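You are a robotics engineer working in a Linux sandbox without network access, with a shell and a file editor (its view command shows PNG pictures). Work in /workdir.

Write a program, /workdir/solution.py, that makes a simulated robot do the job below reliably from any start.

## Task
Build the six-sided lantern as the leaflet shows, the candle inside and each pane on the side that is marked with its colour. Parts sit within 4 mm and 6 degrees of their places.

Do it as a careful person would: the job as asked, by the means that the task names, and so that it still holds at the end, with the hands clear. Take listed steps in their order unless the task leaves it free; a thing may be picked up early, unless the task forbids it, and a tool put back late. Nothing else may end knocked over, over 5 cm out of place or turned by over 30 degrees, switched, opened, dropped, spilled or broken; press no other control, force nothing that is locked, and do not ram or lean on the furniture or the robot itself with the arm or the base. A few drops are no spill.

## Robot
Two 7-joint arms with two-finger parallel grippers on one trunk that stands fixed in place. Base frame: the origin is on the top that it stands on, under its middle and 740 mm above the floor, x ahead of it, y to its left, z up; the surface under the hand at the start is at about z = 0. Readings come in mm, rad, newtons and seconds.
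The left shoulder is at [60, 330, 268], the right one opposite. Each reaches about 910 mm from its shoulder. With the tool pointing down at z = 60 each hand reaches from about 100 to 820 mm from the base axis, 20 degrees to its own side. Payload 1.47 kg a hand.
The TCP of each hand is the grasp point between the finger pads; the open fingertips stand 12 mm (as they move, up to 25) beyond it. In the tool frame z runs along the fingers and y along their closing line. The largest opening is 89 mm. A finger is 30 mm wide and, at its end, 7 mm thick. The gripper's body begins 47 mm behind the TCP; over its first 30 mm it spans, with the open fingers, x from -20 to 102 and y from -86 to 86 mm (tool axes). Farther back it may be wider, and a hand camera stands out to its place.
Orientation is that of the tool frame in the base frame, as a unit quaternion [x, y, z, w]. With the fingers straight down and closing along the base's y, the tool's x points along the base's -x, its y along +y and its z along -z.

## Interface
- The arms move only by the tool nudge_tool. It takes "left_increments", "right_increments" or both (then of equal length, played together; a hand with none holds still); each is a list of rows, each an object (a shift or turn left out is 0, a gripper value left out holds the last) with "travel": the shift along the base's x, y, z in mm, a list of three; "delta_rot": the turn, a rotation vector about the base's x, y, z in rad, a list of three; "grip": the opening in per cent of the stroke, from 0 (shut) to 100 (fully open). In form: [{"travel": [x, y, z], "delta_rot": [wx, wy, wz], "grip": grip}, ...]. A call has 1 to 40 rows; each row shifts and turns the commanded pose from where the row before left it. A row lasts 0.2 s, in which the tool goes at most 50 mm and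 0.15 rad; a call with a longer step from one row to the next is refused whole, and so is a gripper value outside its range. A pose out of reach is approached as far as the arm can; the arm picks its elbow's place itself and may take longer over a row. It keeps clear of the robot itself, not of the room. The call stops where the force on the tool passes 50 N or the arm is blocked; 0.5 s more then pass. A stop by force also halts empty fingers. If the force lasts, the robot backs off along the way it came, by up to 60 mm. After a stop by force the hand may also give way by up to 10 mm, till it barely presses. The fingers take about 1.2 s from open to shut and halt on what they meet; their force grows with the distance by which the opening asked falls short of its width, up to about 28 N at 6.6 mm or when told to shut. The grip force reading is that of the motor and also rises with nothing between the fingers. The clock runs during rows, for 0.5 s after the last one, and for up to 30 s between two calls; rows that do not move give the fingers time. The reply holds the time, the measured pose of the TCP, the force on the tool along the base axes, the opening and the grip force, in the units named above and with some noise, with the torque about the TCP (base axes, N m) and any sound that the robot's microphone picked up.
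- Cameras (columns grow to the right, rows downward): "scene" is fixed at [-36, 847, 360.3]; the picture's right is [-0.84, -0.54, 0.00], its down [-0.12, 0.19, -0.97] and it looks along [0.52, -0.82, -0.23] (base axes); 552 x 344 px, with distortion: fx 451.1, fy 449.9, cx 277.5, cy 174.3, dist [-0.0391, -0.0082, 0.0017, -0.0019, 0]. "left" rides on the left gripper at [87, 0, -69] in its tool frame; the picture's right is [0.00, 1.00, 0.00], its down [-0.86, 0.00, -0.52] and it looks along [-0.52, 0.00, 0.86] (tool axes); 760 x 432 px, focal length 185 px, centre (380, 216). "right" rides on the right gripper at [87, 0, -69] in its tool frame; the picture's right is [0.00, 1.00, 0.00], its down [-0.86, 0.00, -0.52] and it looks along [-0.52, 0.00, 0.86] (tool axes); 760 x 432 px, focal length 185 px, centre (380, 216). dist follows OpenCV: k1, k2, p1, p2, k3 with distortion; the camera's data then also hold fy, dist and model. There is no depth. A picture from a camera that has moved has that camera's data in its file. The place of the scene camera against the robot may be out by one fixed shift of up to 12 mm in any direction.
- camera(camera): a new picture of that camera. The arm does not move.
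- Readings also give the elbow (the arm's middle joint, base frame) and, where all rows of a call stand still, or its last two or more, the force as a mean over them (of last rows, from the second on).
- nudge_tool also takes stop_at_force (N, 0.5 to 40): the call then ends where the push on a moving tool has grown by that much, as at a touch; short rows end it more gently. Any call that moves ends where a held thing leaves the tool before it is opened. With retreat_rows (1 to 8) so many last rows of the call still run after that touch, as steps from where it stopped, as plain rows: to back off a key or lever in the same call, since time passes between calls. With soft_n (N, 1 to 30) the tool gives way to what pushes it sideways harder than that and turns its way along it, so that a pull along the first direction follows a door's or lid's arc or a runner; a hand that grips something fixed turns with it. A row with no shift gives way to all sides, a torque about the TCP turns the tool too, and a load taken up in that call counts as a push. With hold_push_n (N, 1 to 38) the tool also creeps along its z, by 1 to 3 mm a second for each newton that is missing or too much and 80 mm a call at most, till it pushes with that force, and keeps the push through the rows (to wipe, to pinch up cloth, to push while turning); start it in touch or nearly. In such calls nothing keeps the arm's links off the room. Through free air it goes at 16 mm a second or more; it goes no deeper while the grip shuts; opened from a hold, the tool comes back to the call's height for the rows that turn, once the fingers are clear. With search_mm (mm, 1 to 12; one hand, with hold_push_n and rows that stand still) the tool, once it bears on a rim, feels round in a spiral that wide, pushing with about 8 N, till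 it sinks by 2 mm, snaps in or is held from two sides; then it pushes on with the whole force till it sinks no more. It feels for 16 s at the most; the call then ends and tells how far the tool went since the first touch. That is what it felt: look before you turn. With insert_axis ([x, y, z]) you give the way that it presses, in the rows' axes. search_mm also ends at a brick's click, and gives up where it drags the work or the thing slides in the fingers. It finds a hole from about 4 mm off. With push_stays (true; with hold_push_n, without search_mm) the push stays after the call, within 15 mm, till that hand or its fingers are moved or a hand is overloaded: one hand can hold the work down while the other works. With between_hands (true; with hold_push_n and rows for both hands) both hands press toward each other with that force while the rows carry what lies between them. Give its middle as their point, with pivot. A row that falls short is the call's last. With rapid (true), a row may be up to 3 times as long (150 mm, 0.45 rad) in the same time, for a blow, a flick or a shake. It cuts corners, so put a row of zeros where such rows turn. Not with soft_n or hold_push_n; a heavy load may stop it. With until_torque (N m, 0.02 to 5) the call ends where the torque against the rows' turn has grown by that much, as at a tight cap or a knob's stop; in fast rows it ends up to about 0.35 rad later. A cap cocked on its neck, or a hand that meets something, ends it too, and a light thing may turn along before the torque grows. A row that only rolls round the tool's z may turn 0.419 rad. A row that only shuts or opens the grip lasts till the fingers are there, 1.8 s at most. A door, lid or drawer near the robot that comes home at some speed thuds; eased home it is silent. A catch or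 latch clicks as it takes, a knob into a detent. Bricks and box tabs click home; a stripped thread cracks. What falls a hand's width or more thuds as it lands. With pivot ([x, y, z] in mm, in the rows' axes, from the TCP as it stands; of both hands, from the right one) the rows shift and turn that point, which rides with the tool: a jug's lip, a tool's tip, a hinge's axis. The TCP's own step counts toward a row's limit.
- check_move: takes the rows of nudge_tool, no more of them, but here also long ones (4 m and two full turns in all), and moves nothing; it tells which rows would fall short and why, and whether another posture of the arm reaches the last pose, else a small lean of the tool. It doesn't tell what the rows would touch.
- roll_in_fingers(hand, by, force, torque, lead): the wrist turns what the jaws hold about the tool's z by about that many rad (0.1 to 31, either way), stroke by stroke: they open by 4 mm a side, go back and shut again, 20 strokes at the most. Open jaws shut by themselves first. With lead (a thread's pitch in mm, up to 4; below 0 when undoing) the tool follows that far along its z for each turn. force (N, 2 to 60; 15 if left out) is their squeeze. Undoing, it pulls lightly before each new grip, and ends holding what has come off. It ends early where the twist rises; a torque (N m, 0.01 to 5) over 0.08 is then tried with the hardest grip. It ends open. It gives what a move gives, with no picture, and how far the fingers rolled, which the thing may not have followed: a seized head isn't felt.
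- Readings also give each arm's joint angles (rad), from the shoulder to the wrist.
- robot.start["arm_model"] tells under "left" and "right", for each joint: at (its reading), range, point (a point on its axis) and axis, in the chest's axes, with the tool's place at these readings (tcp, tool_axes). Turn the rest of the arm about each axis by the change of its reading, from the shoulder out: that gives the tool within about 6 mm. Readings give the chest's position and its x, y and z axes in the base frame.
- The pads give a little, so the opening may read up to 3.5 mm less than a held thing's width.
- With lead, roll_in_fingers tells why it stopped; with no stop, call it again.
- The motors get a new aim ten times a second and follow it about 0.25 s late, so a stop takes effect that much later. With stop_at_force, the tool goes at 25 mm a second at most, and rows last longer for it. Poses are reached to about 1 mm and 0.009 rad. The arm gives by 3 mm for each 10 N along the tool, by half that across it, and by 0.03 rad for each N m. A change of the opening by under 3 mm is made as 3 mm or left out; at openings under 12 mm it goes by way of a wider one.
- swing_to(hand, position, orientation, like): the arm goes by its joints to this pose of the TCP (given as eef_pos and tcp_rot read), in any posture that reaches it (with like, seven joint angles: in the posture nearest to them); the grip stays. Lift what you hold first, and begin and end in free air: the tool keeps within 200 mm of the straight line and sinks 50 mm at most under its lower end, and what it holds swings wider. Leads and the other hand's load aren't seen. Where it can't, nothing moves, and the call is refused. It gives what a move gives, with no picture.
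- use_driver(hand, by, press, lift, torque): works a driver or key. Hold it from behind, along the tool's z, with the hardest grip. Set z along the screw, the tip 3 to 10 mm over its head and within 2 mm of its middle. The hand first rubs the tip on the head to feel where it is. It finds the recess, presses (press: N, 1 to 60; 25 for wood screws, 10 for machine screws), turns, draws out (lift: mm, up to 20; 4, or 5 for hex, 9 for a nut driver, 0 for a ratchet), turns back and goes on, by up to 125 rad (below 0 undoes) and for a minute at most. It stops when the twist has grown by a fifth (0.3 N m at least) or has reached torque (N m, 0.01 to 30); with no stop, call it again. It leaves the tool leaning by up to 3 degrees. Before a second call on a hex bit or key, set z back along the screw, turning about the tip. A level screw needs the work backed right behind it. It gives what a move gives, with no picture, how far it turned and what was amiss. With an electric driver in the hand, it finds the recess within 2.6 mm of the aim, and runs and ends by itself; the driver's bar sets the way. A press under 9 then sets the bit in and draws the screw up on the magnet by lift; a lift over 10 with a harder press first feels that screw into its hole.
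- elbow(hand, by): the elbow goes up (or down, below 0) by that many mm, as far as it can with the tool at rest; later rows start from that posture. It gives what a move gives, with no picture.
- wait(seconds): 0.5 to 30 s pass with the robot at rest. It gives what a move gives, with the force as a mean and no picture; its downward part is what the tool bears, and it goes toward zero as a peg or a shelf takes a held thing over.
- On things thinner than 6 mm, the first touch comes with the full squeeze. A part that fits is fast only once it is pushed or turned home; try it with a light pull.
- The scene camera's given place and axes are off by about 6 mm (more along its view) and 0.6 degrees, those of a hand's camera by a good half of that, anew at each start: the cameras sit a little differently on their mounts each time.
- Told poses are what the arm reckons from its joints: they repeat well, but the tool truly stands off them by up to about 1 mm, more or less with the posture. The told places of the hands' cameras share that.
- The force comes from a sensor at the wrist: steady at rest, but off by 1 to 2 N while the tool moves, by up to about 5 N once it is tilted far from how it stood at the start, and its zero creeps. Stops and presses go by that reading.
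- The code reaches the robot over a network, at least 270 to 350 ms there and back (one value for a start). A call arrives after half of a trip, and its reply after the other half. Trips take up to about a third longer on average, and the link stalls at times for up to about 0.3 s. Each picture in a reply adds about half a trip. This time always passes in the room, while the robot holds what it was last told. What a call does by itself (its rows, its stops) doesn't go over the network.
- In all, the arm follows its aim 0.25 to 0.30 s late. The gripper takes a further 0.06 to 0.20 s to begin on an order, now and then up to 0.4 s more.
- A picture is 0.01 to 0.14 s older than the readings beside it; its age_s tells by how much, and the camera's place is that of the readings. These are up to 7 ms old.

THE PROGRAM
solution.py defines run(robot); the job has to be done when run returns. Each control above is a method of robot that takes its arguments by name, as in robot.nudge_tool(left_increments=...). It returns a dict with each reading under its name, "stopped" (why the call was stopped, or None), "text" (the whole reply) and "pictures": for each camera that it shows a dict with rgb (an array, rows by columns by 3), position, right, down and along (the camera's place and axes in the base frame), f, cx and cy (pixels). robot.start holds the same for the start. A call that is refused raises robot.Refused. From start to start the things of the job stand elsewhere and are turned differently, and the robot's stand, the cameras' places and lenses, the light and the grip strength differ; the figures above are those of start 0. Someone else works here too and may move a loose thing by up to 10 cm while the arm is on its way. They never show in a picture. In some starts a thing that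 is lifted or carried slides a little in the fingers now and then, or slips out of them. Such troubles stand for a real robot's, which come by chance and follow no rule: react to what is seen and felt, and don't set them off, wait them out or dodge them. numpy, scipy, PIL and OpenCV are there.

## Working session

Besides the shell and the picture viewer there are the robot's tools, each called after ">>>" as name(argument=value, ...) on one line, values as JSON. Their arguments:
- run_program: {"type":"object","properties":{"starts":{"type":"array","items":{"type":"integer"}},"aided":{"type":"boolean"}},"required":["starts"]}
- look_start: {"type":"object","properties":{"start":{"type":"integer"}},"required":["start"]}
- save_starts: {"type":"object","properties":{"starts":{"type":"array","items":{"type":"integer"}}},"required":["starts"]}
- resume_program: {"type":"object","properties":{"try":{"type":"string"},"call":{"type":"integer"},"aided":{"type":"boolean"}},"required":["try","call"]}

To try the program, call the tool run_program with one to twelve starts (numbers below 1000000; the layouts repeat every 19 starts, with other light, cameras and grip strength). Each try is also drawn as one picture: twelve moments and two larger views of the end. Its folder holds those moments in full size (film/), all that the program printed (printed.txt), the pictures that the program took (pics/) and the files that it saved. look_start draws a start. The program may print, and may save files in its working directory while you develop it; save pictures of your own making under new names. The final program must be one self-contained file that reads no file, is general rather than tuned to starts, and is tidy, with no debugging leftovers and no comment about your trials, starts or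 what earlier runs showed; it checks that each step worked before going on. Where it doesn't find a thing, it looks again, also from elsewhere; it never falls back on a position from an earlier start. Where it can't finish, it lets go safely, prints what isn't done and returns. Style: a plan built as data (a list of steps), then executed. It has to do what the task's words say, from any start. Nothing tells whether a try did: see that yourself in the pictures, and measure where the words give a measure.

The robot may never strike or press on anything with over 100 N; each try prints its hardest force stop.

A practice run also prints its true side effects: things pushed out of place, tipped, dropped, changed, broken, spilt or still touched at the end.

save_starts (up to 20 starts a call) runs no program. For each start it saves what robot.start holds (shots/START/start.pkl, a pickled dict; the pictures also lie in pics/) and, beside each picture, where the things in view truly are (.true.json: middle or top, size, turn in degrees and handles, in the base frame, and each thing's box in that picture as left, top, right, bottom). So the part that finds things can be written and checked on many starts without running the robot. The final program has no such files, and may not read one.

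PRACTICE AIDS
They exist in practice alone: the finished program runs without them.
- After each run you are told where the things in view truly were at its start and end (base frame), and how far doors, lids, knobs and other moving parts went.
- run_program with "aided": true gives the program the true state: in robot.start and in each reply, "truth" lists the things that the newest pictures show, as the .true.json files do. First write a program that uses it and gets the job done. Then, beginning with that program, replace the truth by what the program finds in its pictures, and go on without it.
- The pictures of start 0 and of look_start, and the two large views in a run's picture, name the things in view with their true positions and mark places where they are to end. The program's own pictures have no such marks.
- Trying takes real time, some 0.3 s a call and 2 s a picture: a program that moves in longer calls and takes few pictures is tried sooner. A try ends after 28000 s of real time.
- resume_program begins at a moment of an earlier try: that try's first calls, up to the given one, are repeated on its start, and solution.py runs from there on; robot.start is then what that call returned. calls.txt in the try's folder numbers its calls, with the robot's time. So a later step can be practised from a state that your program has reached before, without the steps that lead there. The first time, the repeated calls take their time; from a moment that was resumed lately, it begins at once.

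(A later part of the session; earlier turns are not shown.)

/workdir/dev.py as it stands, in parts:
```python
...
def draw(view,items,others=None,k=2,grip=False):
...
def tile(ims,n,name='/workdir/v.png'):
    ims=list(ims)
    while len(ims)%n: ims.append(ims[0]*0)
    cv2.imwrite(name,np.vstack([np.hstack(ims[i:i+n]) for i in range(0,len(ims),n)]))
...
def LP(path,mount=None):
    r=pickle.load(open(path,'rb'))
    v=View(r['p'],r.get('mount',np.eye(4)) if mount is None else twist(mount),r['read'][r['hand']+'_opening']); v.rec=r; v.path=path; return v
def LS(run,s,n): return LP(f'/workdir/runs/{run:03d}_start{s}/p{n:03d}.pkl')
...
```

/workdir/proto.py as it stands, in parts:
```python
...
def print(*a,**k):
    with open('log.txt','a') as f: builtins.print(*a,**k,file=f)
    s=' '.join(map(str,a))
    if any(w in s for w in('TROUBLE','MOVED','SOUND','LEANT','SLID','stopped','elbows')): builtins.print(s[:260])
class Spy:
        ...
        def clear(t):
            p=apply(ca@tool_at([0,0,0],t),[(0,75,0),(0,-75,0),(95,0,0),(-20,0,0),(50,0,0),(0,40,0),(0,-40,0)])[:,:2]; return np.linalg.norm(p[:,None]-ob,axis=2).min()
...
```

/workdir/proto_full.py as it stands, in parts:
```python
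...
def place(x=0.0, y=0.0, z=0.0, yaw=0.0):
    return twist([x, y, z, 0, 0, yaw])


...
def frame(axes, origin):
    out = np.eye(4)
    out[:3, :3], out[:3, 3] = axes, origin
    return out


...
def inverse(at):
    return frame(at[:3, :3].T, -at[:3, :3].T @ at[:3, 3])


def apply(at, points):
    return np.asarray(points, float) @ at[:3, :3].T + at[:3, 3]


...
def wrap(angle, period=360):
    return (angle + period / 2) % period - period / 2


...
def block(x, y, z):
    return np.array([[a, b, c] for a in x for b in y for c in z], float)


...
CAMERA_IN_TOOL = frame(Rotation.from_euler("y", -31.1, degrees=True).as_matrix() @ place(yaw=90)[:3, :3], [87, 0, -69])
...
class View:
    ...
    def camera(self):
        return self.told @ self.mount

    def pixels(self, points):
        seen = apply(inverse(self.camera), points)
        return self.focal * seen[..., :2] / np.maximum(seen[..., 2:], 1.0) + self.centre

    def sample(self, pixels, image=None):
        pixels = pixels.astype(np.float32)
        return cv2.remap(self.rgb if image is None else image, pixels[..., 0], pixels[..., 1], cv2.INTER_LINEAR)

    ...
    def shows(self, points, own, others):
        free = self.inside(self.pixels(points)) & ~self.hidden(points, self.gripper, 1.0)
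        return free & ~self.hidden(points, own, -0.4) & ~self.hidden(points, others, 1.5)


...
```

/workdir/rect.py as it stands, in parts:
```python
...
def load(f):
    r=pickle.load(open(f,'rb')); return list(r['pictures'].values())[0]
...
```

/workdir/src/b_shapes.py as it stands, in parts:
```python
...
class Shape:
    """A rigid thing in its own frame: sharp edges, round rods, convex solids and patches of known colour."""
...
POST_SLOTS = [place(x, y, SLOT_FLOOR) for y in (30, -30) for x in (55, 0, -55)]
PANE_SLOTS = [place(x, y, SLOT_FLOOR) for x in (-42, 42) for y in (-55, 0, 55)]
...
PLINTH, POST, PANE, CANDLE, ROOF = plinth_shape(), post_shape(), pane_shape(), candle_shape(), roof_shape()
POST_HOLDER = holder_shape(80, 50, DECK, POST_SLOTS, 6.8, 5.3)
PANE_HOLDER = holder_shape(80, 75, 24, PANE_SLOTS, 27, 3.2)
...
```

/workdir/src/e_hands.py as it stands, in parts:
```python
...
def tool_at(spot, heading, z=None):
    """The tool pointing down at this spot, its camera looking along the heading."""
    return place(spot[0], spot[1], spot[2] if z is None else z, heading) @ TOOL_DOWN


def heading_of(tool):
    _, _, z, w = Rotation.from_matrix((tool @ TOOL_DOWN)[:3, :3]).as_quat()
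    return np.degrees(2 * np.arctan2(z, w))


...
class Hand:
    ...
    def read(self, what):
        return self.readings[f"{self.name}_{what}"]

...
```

```bash
cd /workdir && python - <<'E'
import glob,re
rows=[]
for d in sorted(glob.glob('runs/01[3-5]_start*')):
    f=glob.glob(d+'/log.txt') or [d+'/printed.txt']
    t=open(f[0]).read()
    for blk in re.split(r'\n(?=POST|PANE|ROOF|CANDLE)',t):
        if not blk.startswith('POST'): continue
        m=re.search(r'chose (\w+) (-?\d+) tilt (-?\d+)',blk); g=re.search(r'grip ([\d.]+)',blk); dy=re.findall(r'dyaw (-?[\d.]+)',blk); sh=re.findall(r'short (-?[\d.]+)',blk)
        if m and g and dy: rows.append((int(m[2]),int(m[3]),float(g[1]),float(dy[-1]),len(sh),float(sh[-1]) if sh else None,d[5:]))
import collections
by=collections.defaultdict(list)
for r in rows: by[r[0]].append(r)
for k in sorted(by): print(k,' '.join('%.1f/%.1f%s'%(r[3],r[2],'*'*(r[4]-1)) for r in by[k]))
E
grep -A14 -E "^POST" runs/015_start15/log.txt | cut -c1-180 | tail -16; grep -B3 -A8 "PANE 5" runs/015_start6/log.txt | cut -c1-200
```

```text
-90 0.9/18.0 0.7/18.0 -0.3/17.9 0.7/17.9 0.5/18.0 0.7/18.0 -0.2/17.9 -0.4/18.0 -0.5/18.0 0.8/17.9 0.4/17.9 7.3/17.9**** -0.4/18.0 0.4/18.0 0.7/17.8 -0.7/18.0 0.3/18.1 0.0/18.1
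-60 0.7/17.6 -0.4/17.6 -0.4/17.6 -0.0/17.7 0.8/17.7 0.2/18.1 -2.4/17.6**** -0.2/17.6 -0.3/17.6 0.8/17.5 -1.2/17.6 -0.1/17.7 0.4/17.5* -0.0/17.5 -0.6/17.5
0 0.2/18.0 0.7/18.0 -0.3/17.9 -0.3/18.0 0.3/17.9* 0.8/17.9 0.6/18.0 0.3/18.0
60 0.2/17.6
120 -0.5/17.6 0.6/17.6
180 0.5/17.9 0.7/17.9 -0.3/18.0 -0.5/18.0 -0.1/17.9* -0.2/18.0 -0.4/18.0 0.6/17.9 0.7/17.9 -0.2/17.9 0.0/18.0 -0.1/18.0 0.1/17.9 0.3/17.9 -0.2/17.8 0.3/17.8 -0.4/18.0 0.6/18.1 0.3/18.1
240 -0.3/17.6 2.7/17.6*** 0.5/17.6 0.4/17.6 0.4/17.5 -0.4/17.7 0.2/17.7 -0.1/17.7 2.5/17.6 0.1/17.6 -0.2/17.6 0.1/17.6 2.1/17.9**** 0.9/17.6 0.6/17.6 0.6/17.5 0.5/17.5 -0.6/17.6 0.1/18.0 -0.1/17.7 -0.1/17.7 6.5/17.5**** 0.3/17.5 0.1/17.5 -0.1/18.0 0.1/17.5 0.2/17.6 2.7/17.6
POST 3
 chose left -90 tilt 0 r 233 4 -26 dq 0.02
  [84] pick_mid posts 301.77 222.96 0.00 yaw -122.16 share 0.80 of 639
  grip 17.9 28.1 [-0.8, 0.5, 0.2] [-0.7   0.26  0.47  0.29 -0.02  0.07]
  [93] place_hi plinth 199.61 -16.80 0.00 yaw -12.15 share 0.93 of 469
   true in hand [-0.54  0.01 62.77] tilt 0 dyaw -0.1 slide -0.8 op 17.9
  [95] place_mid plinth 200.18 -16.21 0.00 yaw -12.18 share 0.94 of 410
   true in hand [-0.94 -0.05 62.35] tilt 0 dyaw 7.3 slide -0.4 op 17.9
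  aim miss [ 0.34 -0.   16.84 -0.34 -0.13 -0.16]  short 11.74 F [-0.3, 0.5, 0.8] [-0.1, -0.02, -0.01] miss [-0.11 -0.36 11.74 -0.25 -0.05 -0.16]
  aim miss [ 0.27 -0.78 16.85 -0.34 -0.13  0.42]  short 11.64 F [-0.3, 0.7, 0.5] [-0.08, -0.06, -0.01] miss [-0.01 -0.75 11.65 -0.34 -0.13  0.42]
  aim miss [-0.09  1.26 17.62  0.02  0.16 -0.16]  short 10.92 F [-1.1, 0.5, 0.3] [-0.03, 0.05, -0.01] miss [-0.57  0.51 10.92  0.18  0.14 -0.16]
  aim miss [-0.87  0.14 16.83 -0.18 -0.14 -0.16]  short 11.43 F [-0.6, 0.5, 0.2] [-0.12, -0.03, -0.01] miss [-0.78  0.09 11.43 -0.11 -0.23 -0.16]
  aim miss [ 1.02 -0.1  16.96 -0.09 -0.07 -0.16]  short 11.16 F [-0.4, 0.0, 0.4] [-0.14, -0.06, -0.01] miss [ 0.59 -0.61 11.16 -0.18 -0.14 -0.16]
TROUBLE 126 stuck stuck
[{'name': 'lantern plinth', 'centre': [200.0, -16.0, 11.0], 'size': [164.0, 142.0, 22.0], 'yaw': -12.0, 'tilt': 0, 'foot_top_z': [0.0, 22.0]}, {'name': 'lantern post', 'centre': [3
   true in hand [ 0.16 -1.97 54.36] tilt 0 dyaw 0.1 slide -0.4 op 3.8
  aim miss [  0.4    0.1  113.54   0.06   0.1    0.05]  short 0.44 F [-0.1, 0.4, 1.2] [-0.1, 0.08, 0.0] miss [-0.31 -0.34  0.44  0.06  0.1   0.05]
  [295] after plinth 410.60 -71.16 0.00 yaw 173.90 share 0.88 of 546
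PANE 5 blue
   no posture 76
   no posture 104
TROUBLE 297 after no way
[{'name': 'lantern plinth', 'centre': [409.0, -72.0, 11.0], 'size': [164.0, 142.0, 22.0], 'yaw': 174.0, 'tilt': 0, 'foot_top_z': [0.0, 22.0]}, {'name': 'lantern post', 'centre': [373.0, -120.0, 70.0],
[{'name': 'lantern plinth', 'centre': [409.0, -72.0, 11.0], 'size': [164.0, 142.0, 22.0], 'yaw': 174.0, 'tilt': 0, 'foot_top_z': [0.0, 22.0]}, {'name': 'lantern post', 'centre': [373.0, -120.0, 70.0],
```

```bash
cd /workdir && cat > t5.py <<'E'
exec(open('dev.py').read())
for d in sorted(glob.glob('runs/01[3-9]_start*')):
    seq=[]
    def flush():
        if len(seq)>1:
            a=np.array([s[1] for s in seq]); 
            if np.ptp(a[:,3])>1.8 or np.ptp(a[:,2])>2 or a[:,4].max()>2: print(d[5:],seq[0][2],' | '.join('%s z%.1f y%.1f t%d'%(s[0],s[1][2]-a[0,2],s[1][3]-round(a[0,3]/15)*15,s[1][4]) for s in seq))
        seq.clear()
    for f in sorted(glob.glob(d+'/p*.pkl')):
        r=pickle.load(open(f,'rb'))
        if r['tag']=='gripped': flush()
        if r['tag'] not in('gripped','place_hi','place_mid','aside','place_roof','stuck'): continue
        c=[t for t in r['truth'] if t['name'].split()[-1] in('post','pane','votive','roof')]
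        if not c: continue
        p=r['p']; tool=frame(Rotation.from_matrix(np.column_stack([p[k] for k in ("right", "down", "along")])).as_matrix(),p['position'])@inverse(CAMERA_IN_TOOL)
        t=min(c,key=lambda t:np.linalg.norm(tool[:3,3]-t['centre']-[0,0,30]))
        up=tool_at(tool[:3,3],heading_of(tool)); rel=apply(inverse(up),t['centre'])
        y=wrap(heading_of(tool)-t['yaw']); 
        if seq: y=seq[0][1][3]+wrap(y-seq[0][1][3])
        if len(seq)<4: seq.append((f[-7:-4],[*rel,y,t['tilt']],t['name'].split()[-1]+' %d'%round(y)))
    flush()
E
python t5.py
```

```text
014_start1 post -120 170 z0.0 y0.1 t0 | 173 z3.1 y-2.9 t2 | 175 z2.5 y-2.7 t2 | 178 z2.4 y-2.7 t0
014_start1 pane -180 382 z0.0 y0.4 t0 | 385 z6.8 y0.5 t1 | 387 z6.6 y0.5 t0
014_start1 roof -164 410 z0.0 y0.7 t0 | 413 z5.1 y-1.3 t0 | 415 z5.2 y-1.3 t0
014_start2 pane 1 228 z0.0 y0.5 t0 | 231 z3.3 y-0.4 t1 | 233 z2.7 y-0.4 t1
014_start2 pane 0 257 z0.0 y0.4 t0 | 260 z-0.4 y0.3 t0 | 262 z-0.2 y-0.2 t0 | 266 z-0.9 y-0.2 t4
014_start4 votive -180 038 z0.0 y0.1 t0 | 041 z0.4 y-5.9 t0 | 043 z-0.0 y-5.3 t0
014_start4 pane 0 221 z0.0 y-0.2 t0 | 224 z19.4 y0.4 t1 | 226 z19.8 y0.5 t1
014_start4 pane 0 329 z0.0 y-0.2 t0 | 332 z4.9 y0.3 t0 | 334 z4.7 y0.3 t0
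014_start5 votive -105 039 z0.0 y-0.4 t0 | 042 z0.9 y3.0 t0 | 044 z0.4 y3.0 t0
015_start10 post -121 071 z0.0 y-0.7 t0 | 074 z2.7 y-2.6 t0 | 076 z1.9 y-2.6 t0
015_start10 post -61 164 z0.0 y-0.7 t0 | 167 z2.1 y2.4 t1 | 169 z2.2 y2.5 t1 | 173 z2.2 y2.5 t0
015_start12 post -119 093 z0.0 y0.6 t0 | 096 z1.4 y-2.1 t0 | 098 z1.6 y-2.0 t0 | 103 z1.3 y-2.1 t0
015_start15 post -90 090 z0.0 y-0.1 t1 | 093 z-0.8 y0.1 t0 | 095 z-0.4 y-7.4 t0 | 100 z0.4 y-7.4 t0
015_start3 post -120 124 z0.0 y-0.4 t0 | 127 z24.7 y-6.5 t0 | 129 z24.6 y-6.5 t0 | 136 z25.1 y-6.1 t0
015_start7 pane -180 245 z0.0 y0.4 t0 | 248 z6.8 y-0.3 t0 | 250 z7.0 y-0.4 t0
015_start9 post -120 120 z0.0 y0.3 t0 | 123 z1.7 y-2.3 t0 | 125 z2.1 y-2.8 t0
015_start9 pane 0 228 z0.0 y0.2 t0 | 231 z10.4 y-0.2 t0 | 233 z10.1 y-0.2 t0
015_start9 pane 0 258 z0.0 y-0.1 t0 | 261 z3.7 y-0.1 t1 | 263 z3.3 y-0.6 t1
```

```bash
cd /workdir && python - <<'E'
exec(open('dev.py').read())
def cut(v): return cv2.resize(v.rgb[130:340,345:415,::-1].astype(np.uint8),None,fx=4,fy=4,interpolation=cv2.INTER_CUBIC)
tile([cut(LS(*a)) for a in((15,15,90),(15,15,93),(15,15,95),(15,3,124),(15,3,127),(15,3,129),(15,10,164),(15,10,167),(15,10,169),(15,12,93),(15,12,96),(15,12,98))],6)
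E
```

```text
(no output)
```

View /workdir/v.png

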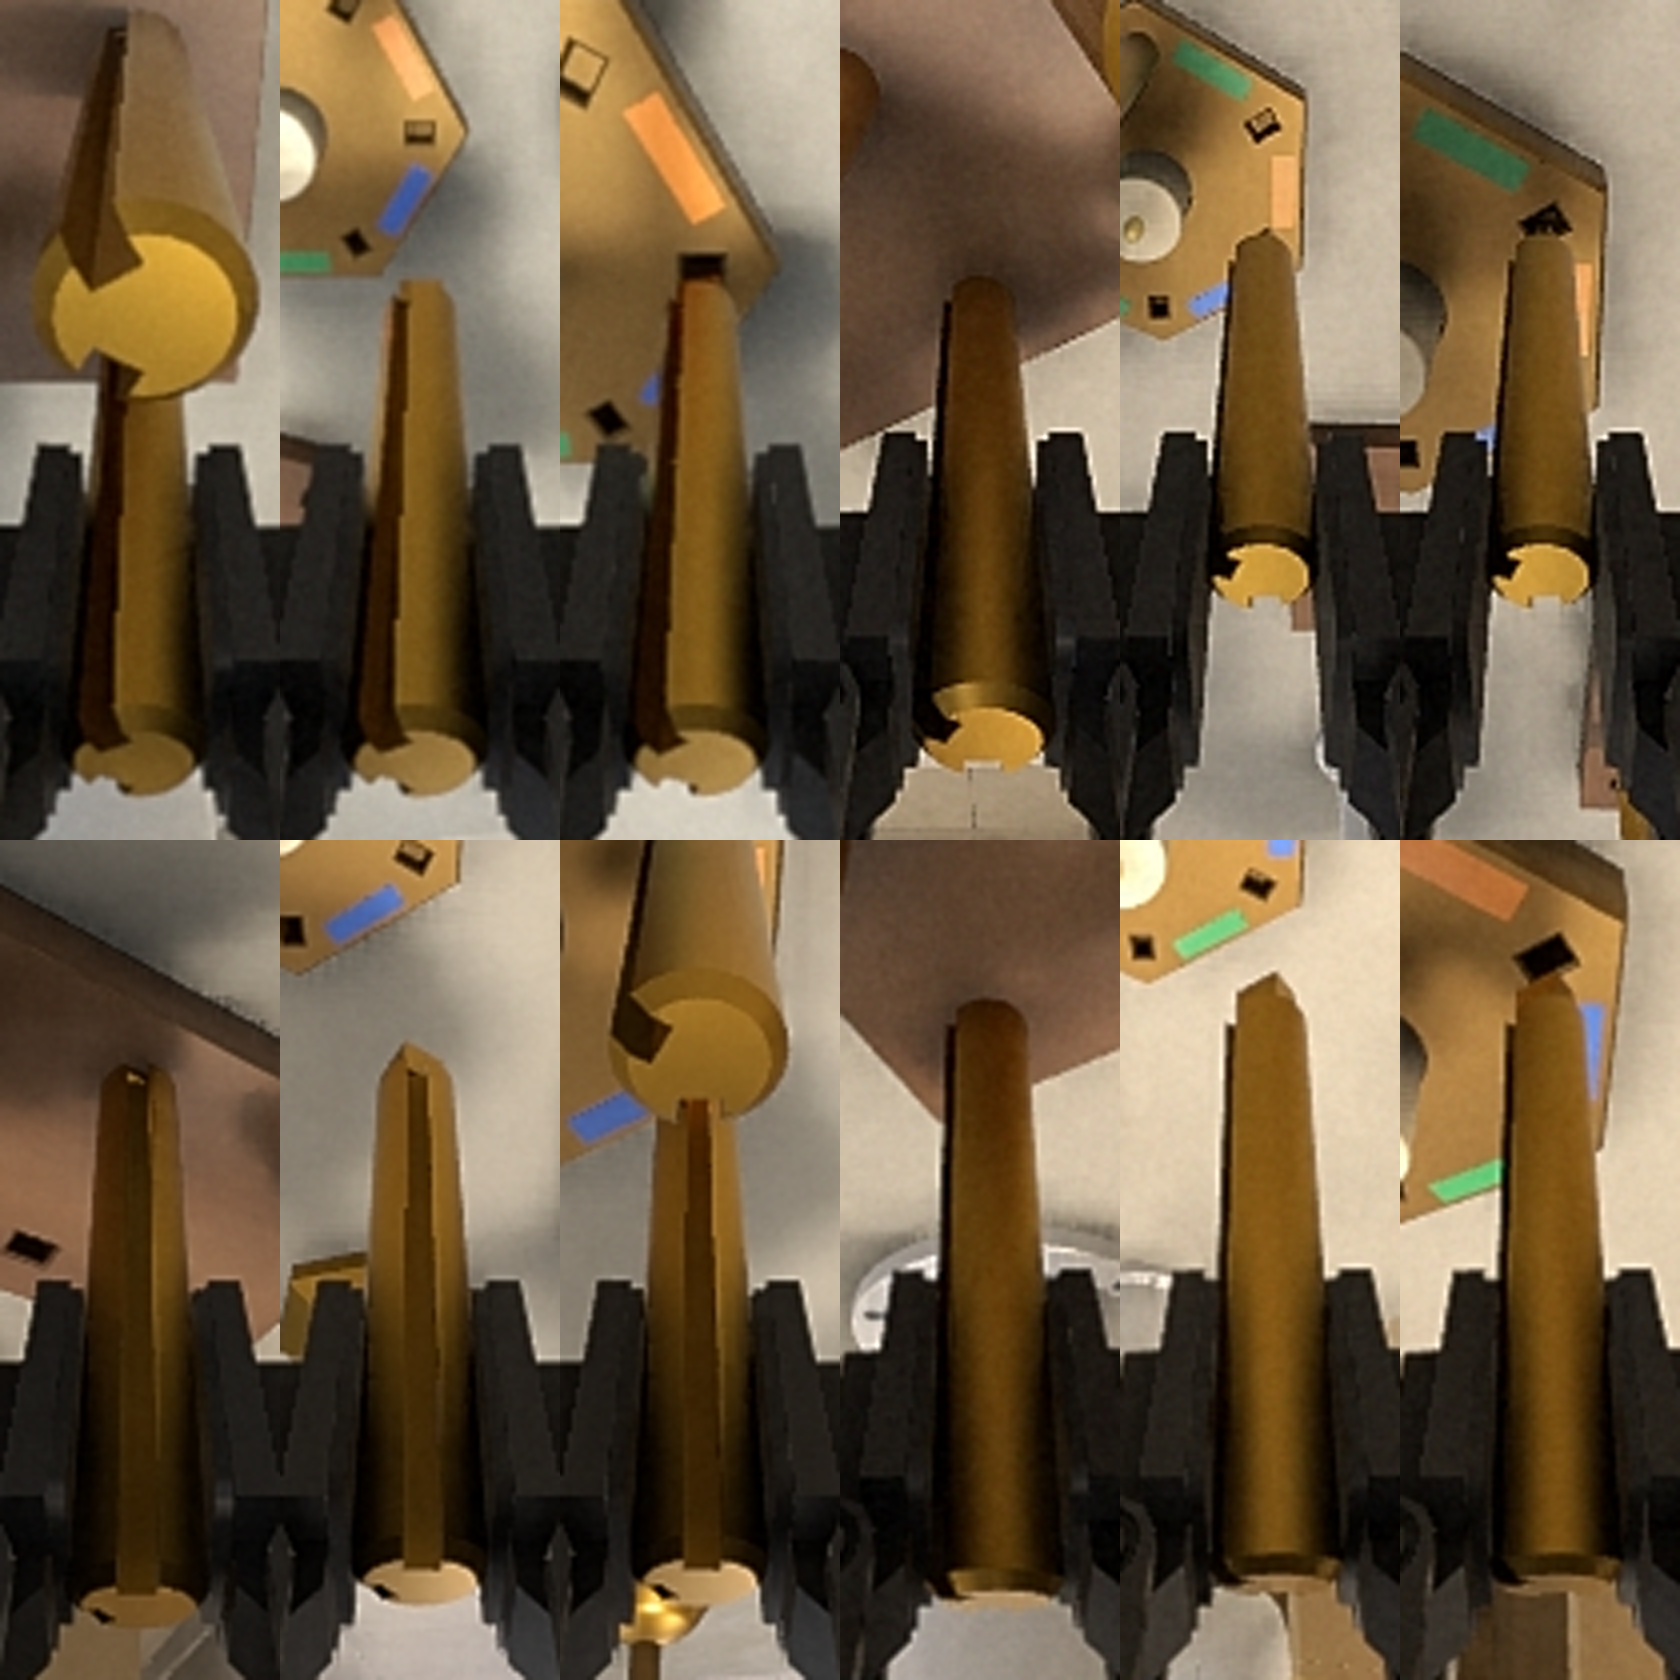

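```bash
cd /workdir && cat >> dev.py <<'E'
def truth_of(d):
    T=[]
    for f in sorted(glob.glob(d+'/p*.pkl'))[:12]: T+=pickle.load(open(f,'rb'))['truth']
    g=lambda n:[place(*t['centre'][:2],0,t['yaw']) for t in T if t['name']==n][0]
    return {k:g(n) for k,n in dict(plinth='lantern plinth',posts='post holder',panes='pane holder',candle='flameless votive',roof='lantern roof').items()}
def dirs():
    D={}
    for d in sorted(glob.glob('/workdir/runs/01[45]_start*')): D[int(d.split('start')[-1])]=d
    return [D[k] for k in sorted(D)]
def surveys(d): return [LP(f) for f in sorted(glob.glob(d+'/p*.pkl'))[:4]]
E
cat > t6.py <<'E'
exec(open('dev.py').read())
import collections
S=collections.defaultdict(list); ims=[]
for d in dirs():
    W=truth_of(d); V=surveys(d)
    sh=dict(plinth=PLINTH,candle=CANDLE,roof=ROOF,posts=Shape().add(POST_HOLDER,np.eye(4)),panes=Shape().add(PANE_HOLDER,np.eye(4)))
    for s in POST_SLOTS: sh['posts'].add(POST,s)
    for s in PANE_SLOTS: sh['panes'].add(PANE,s)
    allS=Shape()
    for k in W: allS.add(sh[k],W[k])
    for v in V:
        g=block(range(100,520,20),range(-300,460,20),[0]); ok=v.shows(g,Shape(),Shape())
        tb=np.median(v.sample(v.pixels(g[ok])[None])[0],0); S['_table'].append(tb)
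        def add(name,p):
            ok=v.shows(p,allS,Shape())
            if ok.any():
                c=np.log((v.sample(v.pixels(p[ok])[None])[0]+4)/(tb+4)); S[name].append(np.median(np.c_[c[:,0]-c[:,1],c[:,1]-c[:,2],c[:,1]],0))
        for k in W:
            by=collections.defaultdict(list)
            for c,p,w in sh[k].patches:
                if c!='glass' and not(k=='posts' and c=='brass'): by[k+' '+c].append(apply(W[k],p))
            for c in by: add(c,np.vstack(by[c]))
        eye=v.camera[:3,3]
        for s in POST_SLOTS:
            p=apply(W['posts']@s,block([0],[0],[45,70,95])); u=(eye-p)*[1,1,0]; add('post brass',p+9.3*u/np.linalg.norm(u,axis=1)[:,None])
        for s,c in zip(PANE_SLOTS,'oggbbo'):
            y=np.sign(apply(inverse(W['panes']@s),eye)[1])
            if abs(apply(inverse(W['panes']@s),eye)[1])>60: add('glass '+c,apply(W['panes']@s,block([-15,15],[2.2*y],[60,90])))
    if len(ims)<8: ims+=[draw(V[2],[],k=1),draw(V[0],[],k=1)]
for k in sorted(S):
    a=np.array(S[k]); print('%-14s'%k,len(a),*[np.percentile(a[:,i],[2,15,50,85,98]) for i in range(3)])
tile(ims,2)
E
python t6.py
```

```text
Traceback (most recent call last):
  File "/workdir/t6.py", line 5, in <module>
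    W=truth_of(d); V=surveys(d)
  File "<string>", line 39, in truth_of
  File "<string>", line 38, in <lambda>
IndexError: list index out of range
```

View /workdir/v.png

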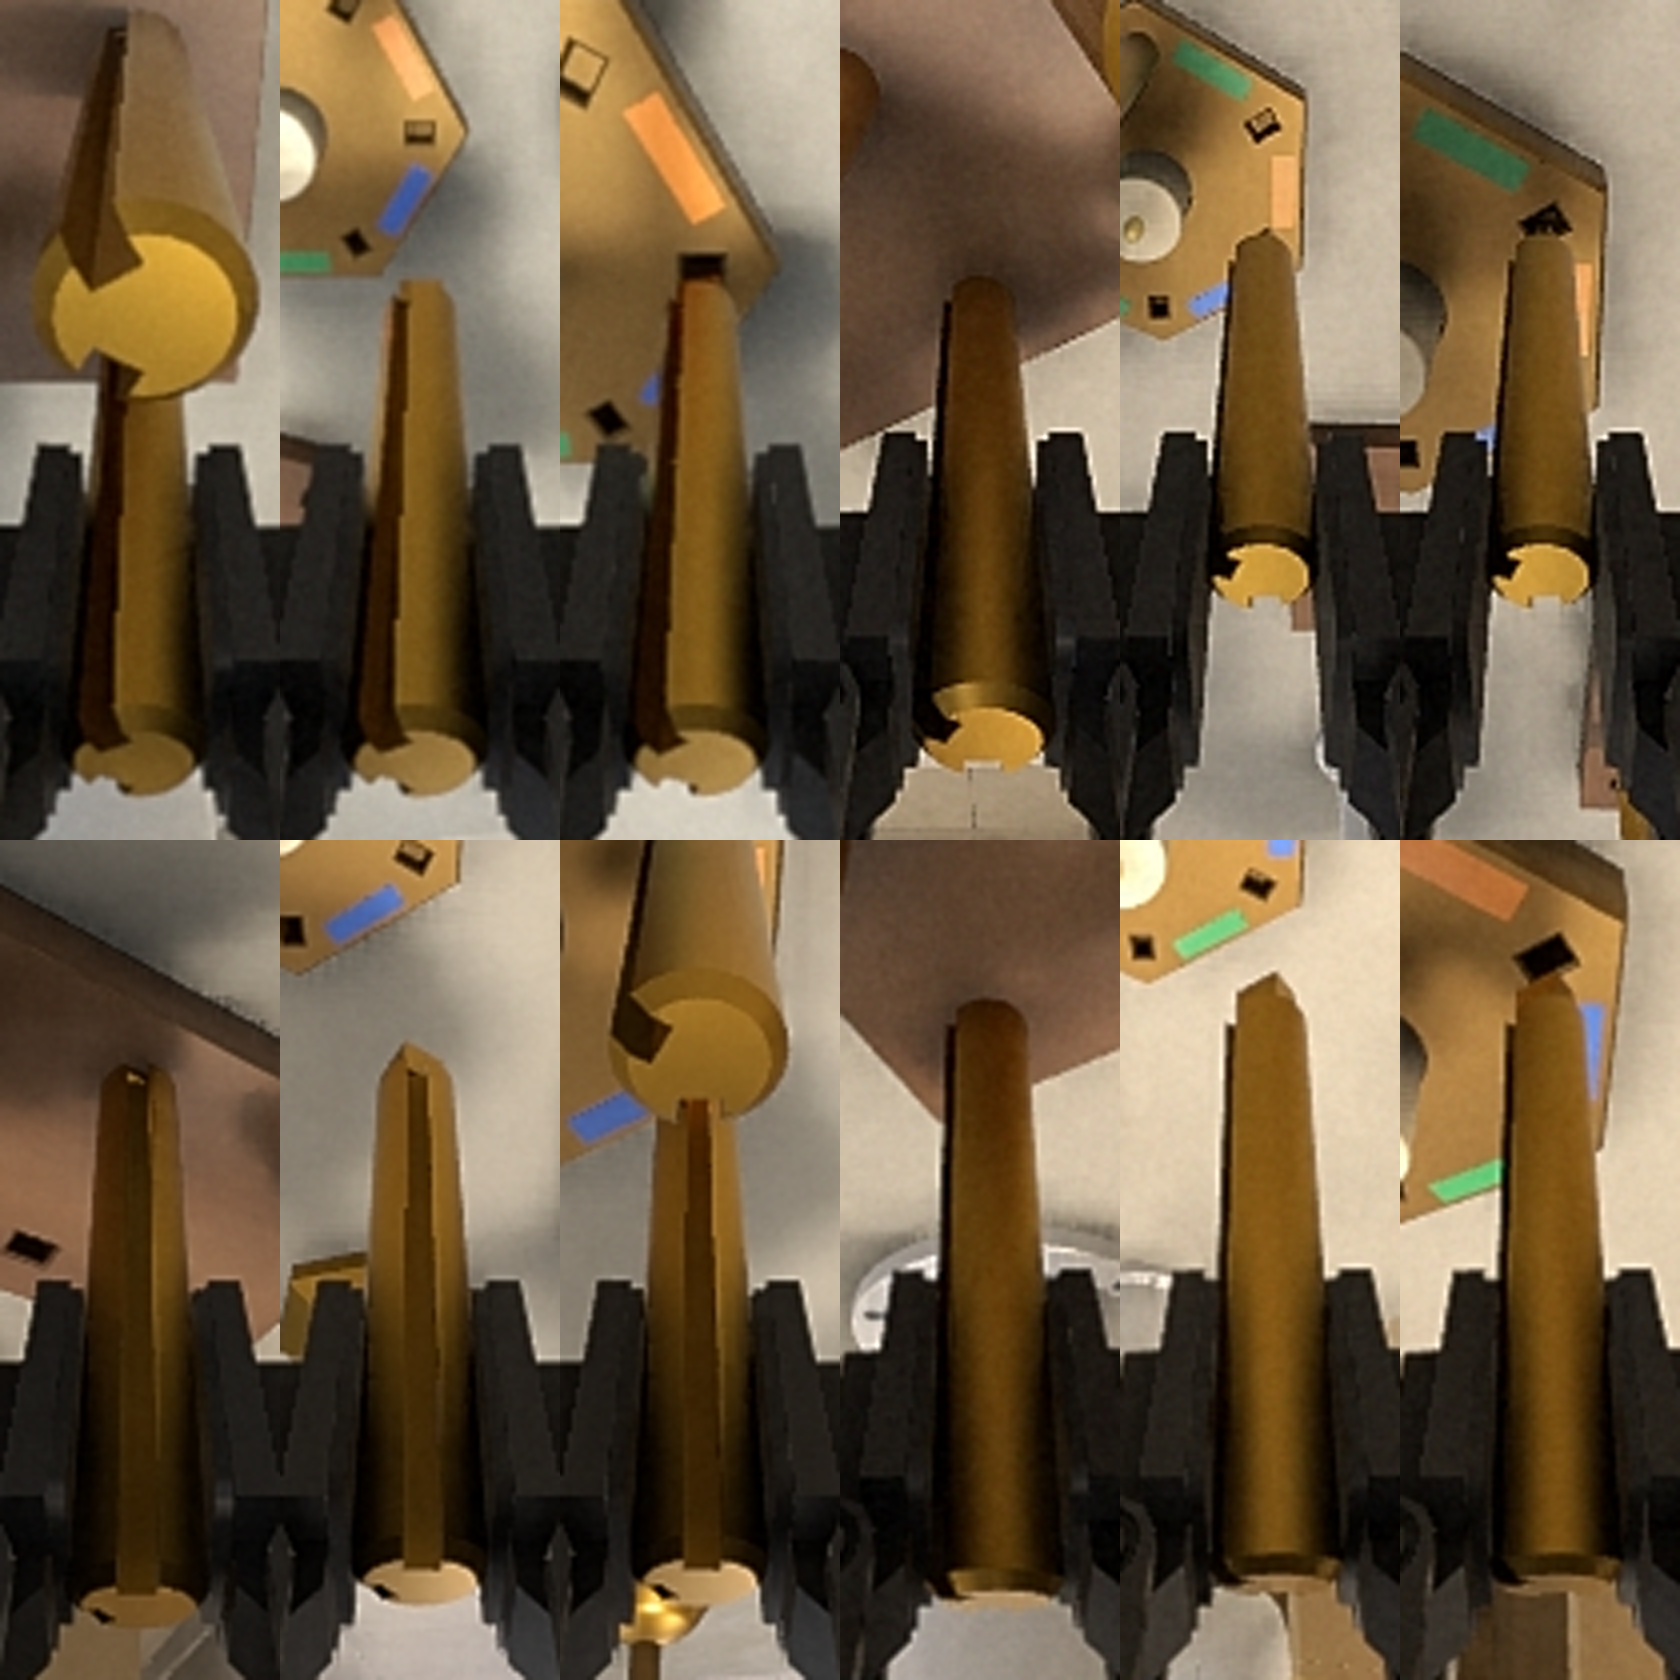

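```bash
cd /workdir && ls -la && wc -l src/*.py proto.py dev.py && cat src/a_head.py src/b_shapes.py
```

```text
total 25648
drwxr-xr-x  7 agent agent    4096 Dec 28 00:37 .
drwxr-xr-x 22 root  root     4096 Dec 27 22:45 ..
-rw-r--r--  1 agent agent    3709 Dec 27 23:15 calib0.py
-rw-r--r--  1 agent agent    2761 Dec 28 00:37 dev.py
-rw-r--r--  1 agent agent  129003 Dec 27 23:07 layouts.png
-rw-r--r--  1 agent agent    1952 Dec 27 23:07 layouts.py
-rw-r--r--  1 agent agent    2769 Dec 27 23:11 lib.py
-rw-r--r--  1 agent agent 8993062 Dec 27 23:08 m_left.png
-rw-r--r--  1 agent agent 8403429 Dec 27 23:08 m_right.png
-rw-r--r--  1 agent agent 5495122 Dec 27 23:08 m_scene.png
-rw-r--r--  1 agent agent    1335 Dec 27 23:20 meas.py
drwxr-xr-x  2 agent agent    4096 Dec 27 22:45 pics
-rw-r--r--  1 agent agent   11456 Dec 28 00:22 proto.py
-rw-r--r--  1 agent agent   30664 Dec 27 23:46 proto_full.py
-rw-r--r--  1 agent agent     532 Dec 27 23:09 rect.py
drwxr-xr-x 32 agent agent    4096 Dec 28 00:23 runs
drwxr-xr-x 21 agent agent    4096 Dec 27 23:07 shots
-rw-r--r--  1 agent agent   36730 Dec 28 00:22 solution.py
drwxr-xr-x  2 agent agent    4096 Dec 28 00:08 src
drwxr-xr-x  3 agent agent    4096 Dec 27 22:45 start0
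-rw-r--r--  1 agent agent    1517 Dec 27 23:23 t1.py
-rw-r--r--  1 agent agent     350 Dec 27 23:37 t2.py
-rw-r--r--  1 agent agent    1705 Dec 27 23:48 t3.py
-rw-r--r--  1 agent agent     428 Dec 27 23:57 t4.py
-rw-r--r--  1 agent agent    1271 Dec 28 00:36 t5.py
-rw-r--r--  1 agent agent    1722 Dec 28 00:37 t6.py
-rw-r--r--  1 agent agent 3073335 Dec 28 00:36 v.png
   72 src/a_head.py
  145 src/b_shapes.py
  129 src/c_vision.py
  214 src/e_hands.py
  170 proto.py
   44 dev.py
  774 total
"""Builds the six-sided lantern: candle, six posts, six panes, roof.

Every part is found with the hand cameras by fitting its known shape to the pictures. Lengths are in mm, angles
in degrees, and a place is a 4 x 4 matrix in the base frame.
"""
from collections import namedtuple

import cv2
import numpy as np
from scipy.ndimage import gaussian_filter1d
from scipy.spatial import ConvexHull
from scipy.spatial.transform import Rotation


# ---------------------------------------------------------------- places

def place(x=0.0, y=0.0, z=0.0, yaw=0.0):
    return twist([x, y, z, 0, 0, yaw])


def twist(step):
    """The place given by a shift and a rotation vector."""
    return frame(Rotation.from_rotvec(np.array(step[3:], float), degrees=True).as_matrix(), step[:3])


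def frame(axes, origin):
    out = np.eye(4)
    out[:3, :3], out[:3, 3] = axes, origin
    return out


def untwist(at):
    return np.r_[at[:3, 3], Rotation.from_matrix(at[:3, :3]).as_rotvec(degrees=True)]


def inverse(at):
    return frame(at[:3, :3].T, -at[:3, :3].T @ at[:3, 3])


def apply(at, points):
    return np.asarray(points, float) @ at[:3, :3].T + at[:3, 3]


def yaw_of(at):
    return np.degrees(np.arctan2(at[1, 0], at[0, 0]))


def lean_of(at):
    return np.degrees(np.arccos(min(1.0, abs(at[2, 2]))))


def wrap(angle, period=360):
    return (angle + period / 2) % period - period / 2


def gap(a, b):
    """Level distance between two places."""
    return np.linalg.norm(a[:2, 3] - b[:2, 3])


def ring(radius, z, corners=24):
    turn = np.arange(corners) * 2 * np.pi / corners
    return np.column_stack([radius * np.cos(turn), radius * np.sin(turn), np.full(corners, float(z))])


def oblong(x0, x1, half_y, z):
    return np.array([[x0, -half_y, z], [x1, -half_y, z], [x1, half_y, z], [x0, half_y, z]], float)


def block(x, y, z):
    return np.array([[a, b, c] for a in x for b in y for c in z], float)


# ---------------------------------------------------------------- the kit

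class Shape:
    """A rigid thing in its own frame: sharp edges, round rods, convex solids and patches of known colour."""

    def __init__(self):
        self.edges = np.zeros((0, 2, 3))
        self.rods, self.solids, self.patches = [], [], []

    def line(self, a, b, spacing=4.0):
        a, b = np.array(a, float), np.array(b, float)
        length = np.linalg.norm(b - a)
        count = max(1, round(length / spacing))
        points = a + (b - a) * ((np.arange(count) + 1) / (count + 1))[:, None]
        self.edges = np.vstack([self.edges, np.stack([points, np.tile((b - a) / length, (count, 1))], 1)])
        return self

    def loop(self, corners, spacing=4.0):
        for a, b in zip(corners, np.roll(corners, -1, 0)):
            self.line(a, b, spacing)
        return self

    def rod(self, radius, low, high):
        self.rods.append((np.eye(4), radius, low, high))
        return self

    def solid(self, *corners):
        corners = np.vstack(corners)
        self.solids.append((corners, np.unique(ConvexHull(corners).equations.round(5), axis=0)))
        return self

    def patch(self, colour, points, weight=1.0):
        self.patches.append((colour, np.array(points, float), weight))
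        return self

    def add(self, other, at):
        moved = np.stack([apply(at, other.edges[:, 0]), other.edges[:, 1] @ at[:3, :3].T], 1)
        self.edges = np.vstack([self.edges, moved])
        self.rods += [(at @ rod[0], *rod[1:]) for rod in other.rods]
        self.solids += [(apply(at, corners), faces @ inverse(at)) for corners, faces in other.solids]
        self.patches += [(colour, apply(at, points), weight) for colour, points, weight in other.patches]
        return self

    def outline(self, eye):
        """Points and directions of all the edges, with the rods' outlines as seen from the eye."""
        found = [self.edges]
        for at, radius, low, high in self.rods:
            x, y, _ = apply(inverse(at), eye)
            if np.hypot(x, y) > 1.5 * radius:
                for side in (-1, 1):
                    turn = np.arctan2(y, x) + side * np.arccos(radius / np.hypot(x, y))
                    spot = radius * np.cos(turn), radius * np.sin(turn)
                    found.append(Shape().line(*apply(at, [(*spot, low), (*spot, high)])).edges)
        found = np.vstack(found)
        return found[:, 0], found[:, 1]


DECK = 22.0                 # top of the plinth and of the post holder
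POST_CIRCLE = 60.2
POST_LENGTH, TENON = 124.0, 14.0
PANE_WIDTH, PANE_HEIGHT = 51.0, 108.0
SLOT_FLOOR = 8.0            # where posts and panes stand in their holders
CANDLE_HEIGHT, RECESS_FLOOR = 48.5, 8.0
ROOF_SKIRT = 10.0
POST_TOP = DECK + POST_LENGTH - TENON

SIDE_COLOURS = ("orange", "green", "blue") * 2
SOCKETS = [place(yaw=60 * k) @ place(POST_CIRCLE, 0, DECK - TENON) for k in range(6)]
SIDES = [place(yaw=60 * k + 30) @ place(POST_CIRCLE * np.cos(np.pi / 6), 0, DECK, 90) for k in range(6)]
POST_SLOTS = [place(x, y, SLOT_FLOOR) for y in (30, -30) for x in (55, 0, -55)]
PANE_SLOTS = [place(x, y, SLOT_FLOOR) for x in (-42, 42) for y in (-55, 0, 55)]


def plinth_shape():
    shape = Shape().loop(ring(80.35, DECK, 6)).loop(ring(19.75, DECK, 36))
    shape.solid(ring(80.35, DECK, 6), ring(82, 0, 6))
    for k, colour in enumerate(SIDE_COLOURS):
        corner, side = place(yaw=60 * k), place(yaw=60 * k + 30)
        shape.loop(apply(corner, oblong(53.4, 67.0, 5.3, DECK)), 3)
        shape.loop(apply(side, oblong(56.7, 66.85, 17.15, DECK)), 3)
        shape.patch(colour, apply(side, block([61.8], [-12, -4, 4, 12], [DECK])), 2)
        shape.patch("warm", apply(corner, [(30, 0, DECK), (45, 0, DECK), (40, 23, DECK), (72, 0, DECK)]))
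        shape.patch("table", apply(side, block([82], [-30, -10, 10, 30], [0])))
    return shape


def post_shape():
    shape = Shape().rod(9, TENON, POST_LENGTH - 2).loop(ring(9, POST_LENGTH - 1.8))
    shape.solid(ring(9, TENON, 12), ring(9, POST_LENGTH - 1.8, 12), ring(7.3, POST_LENGTH, 12))
    return shape.patch("brass", block([0], [0], [45, 70, 95, 120]), 0.5)


def pane_shape():
    half = PANE_WIDTH / 2
    shape = Shape().solid(block([-half, half], [-2, 2], [0, PANE_HEIGHT]))
    for y in (-2, 2):
        shape.loop([(-half, y, 0), (half, y, 0), (half, y, PANE_HEIGHT), (-half, y, PANE_HEIGHT)])
    return shape.patch("glass", block([-18, 18], [0], [55, 95]), 0.5)


def holder_shape(half_x, half_y, top, slots, slot_x, slot_y):
    shape = Shape().loop(oblong(-half_x, half_x, half_y, top), 3).loop(oblong(-half_x, half_x, half_y, 0), 5)
    for slot in slots:
        shape.loop(apply(slot, oblong(-slot_x, slot_x, slot_y, top - SLOT_FLOOR)), 3)
    shape.solid(block([-half_x, half_x], [-half_y, half_y], [0, top]))
    for colour, grow, z in (("wood", -7, top), ("table", 9, 0)):
        rim = Shape().loop(oblong(-half_x - grow, half_x + grow, half_y + grow, z), 20)
        shape.patch(colour, rim.edges[:, 0])
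    return shape


def candle_shape():
    shape = Shape().rod(19, 4, CANDLE_HEIGHT).loop(ring(19, CANDLE_HEIGHT, 36))
    shape.solid(ring(19, 0), ring(19, CANDLE_HEIGHT)).solid(ring(4, CANDLE_HEIGHT, 6), ring(4, 68, 6))
    return shape.patch("cream", ring(13, CANDLE_HEIGHT, 12))


def roof_shape():
    shape = Shape().loop(ring(76, 14, 6), 3).rod(8, 70, 88)
    shape.solid(ring(76, 0, 6), ring(76, 14, 6), ring(42, 32, 6))
    shape.solid(ring(34, 32, 12), ring(34, 45, 12), ring(24, 60, 12), ring(8, 68, 12))
    shape.solid(ring(8, 68, 12), ring(10, 92, 12), ring(3, 102, 12))
    for k in range(6):
        shape.patch("brass", apply(place(yaw=60 * k), [(66, 0, 18), (50, 29, 18), (45, 0, 30), (15, 0, 64)]))
        shape.patch("table", apply(place(yaw=60 * k + 30), block([76], [-28, 0, 28], [0])))
    return shape


PLINTH, POST, PANE, CANDLE, ROOF = plinth_shape(), post_shape(), pane_shape(), candle_shape(), roof_shape()
POST_HOLDER = holder_shape(80, 50, DECK, POST_SLOTS, 6.8, 5.3)
PANE_HOLDER = holder_shape(80, 75, 24, PANE_SLOTS, 27, 3.2)


def gripper_shape(opening):
    """The hand in its tool frame."""
    shape = Shape().solid(block([-38, 38], [-52, 52], [-150, -47]))
    inner, tip = opening / 2, 25 - 13 * (opening / 89) ** 2
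    for side in (-1, 1):
        shape.solid(block([-16, 16], [side * inner, side * (inner + 8)], [tip]),
                    block([-17, 17], [side * inner, side * (inner + 17)], [tip - 42]))
        shape.solid(block([-18, 18], [side * (inner + 3), side * (inner + 20)], [tip - 40]),
                    block([-18, 18], [side * 10, side * (inner / 2 + 62)], [-60]))
    return shape
```

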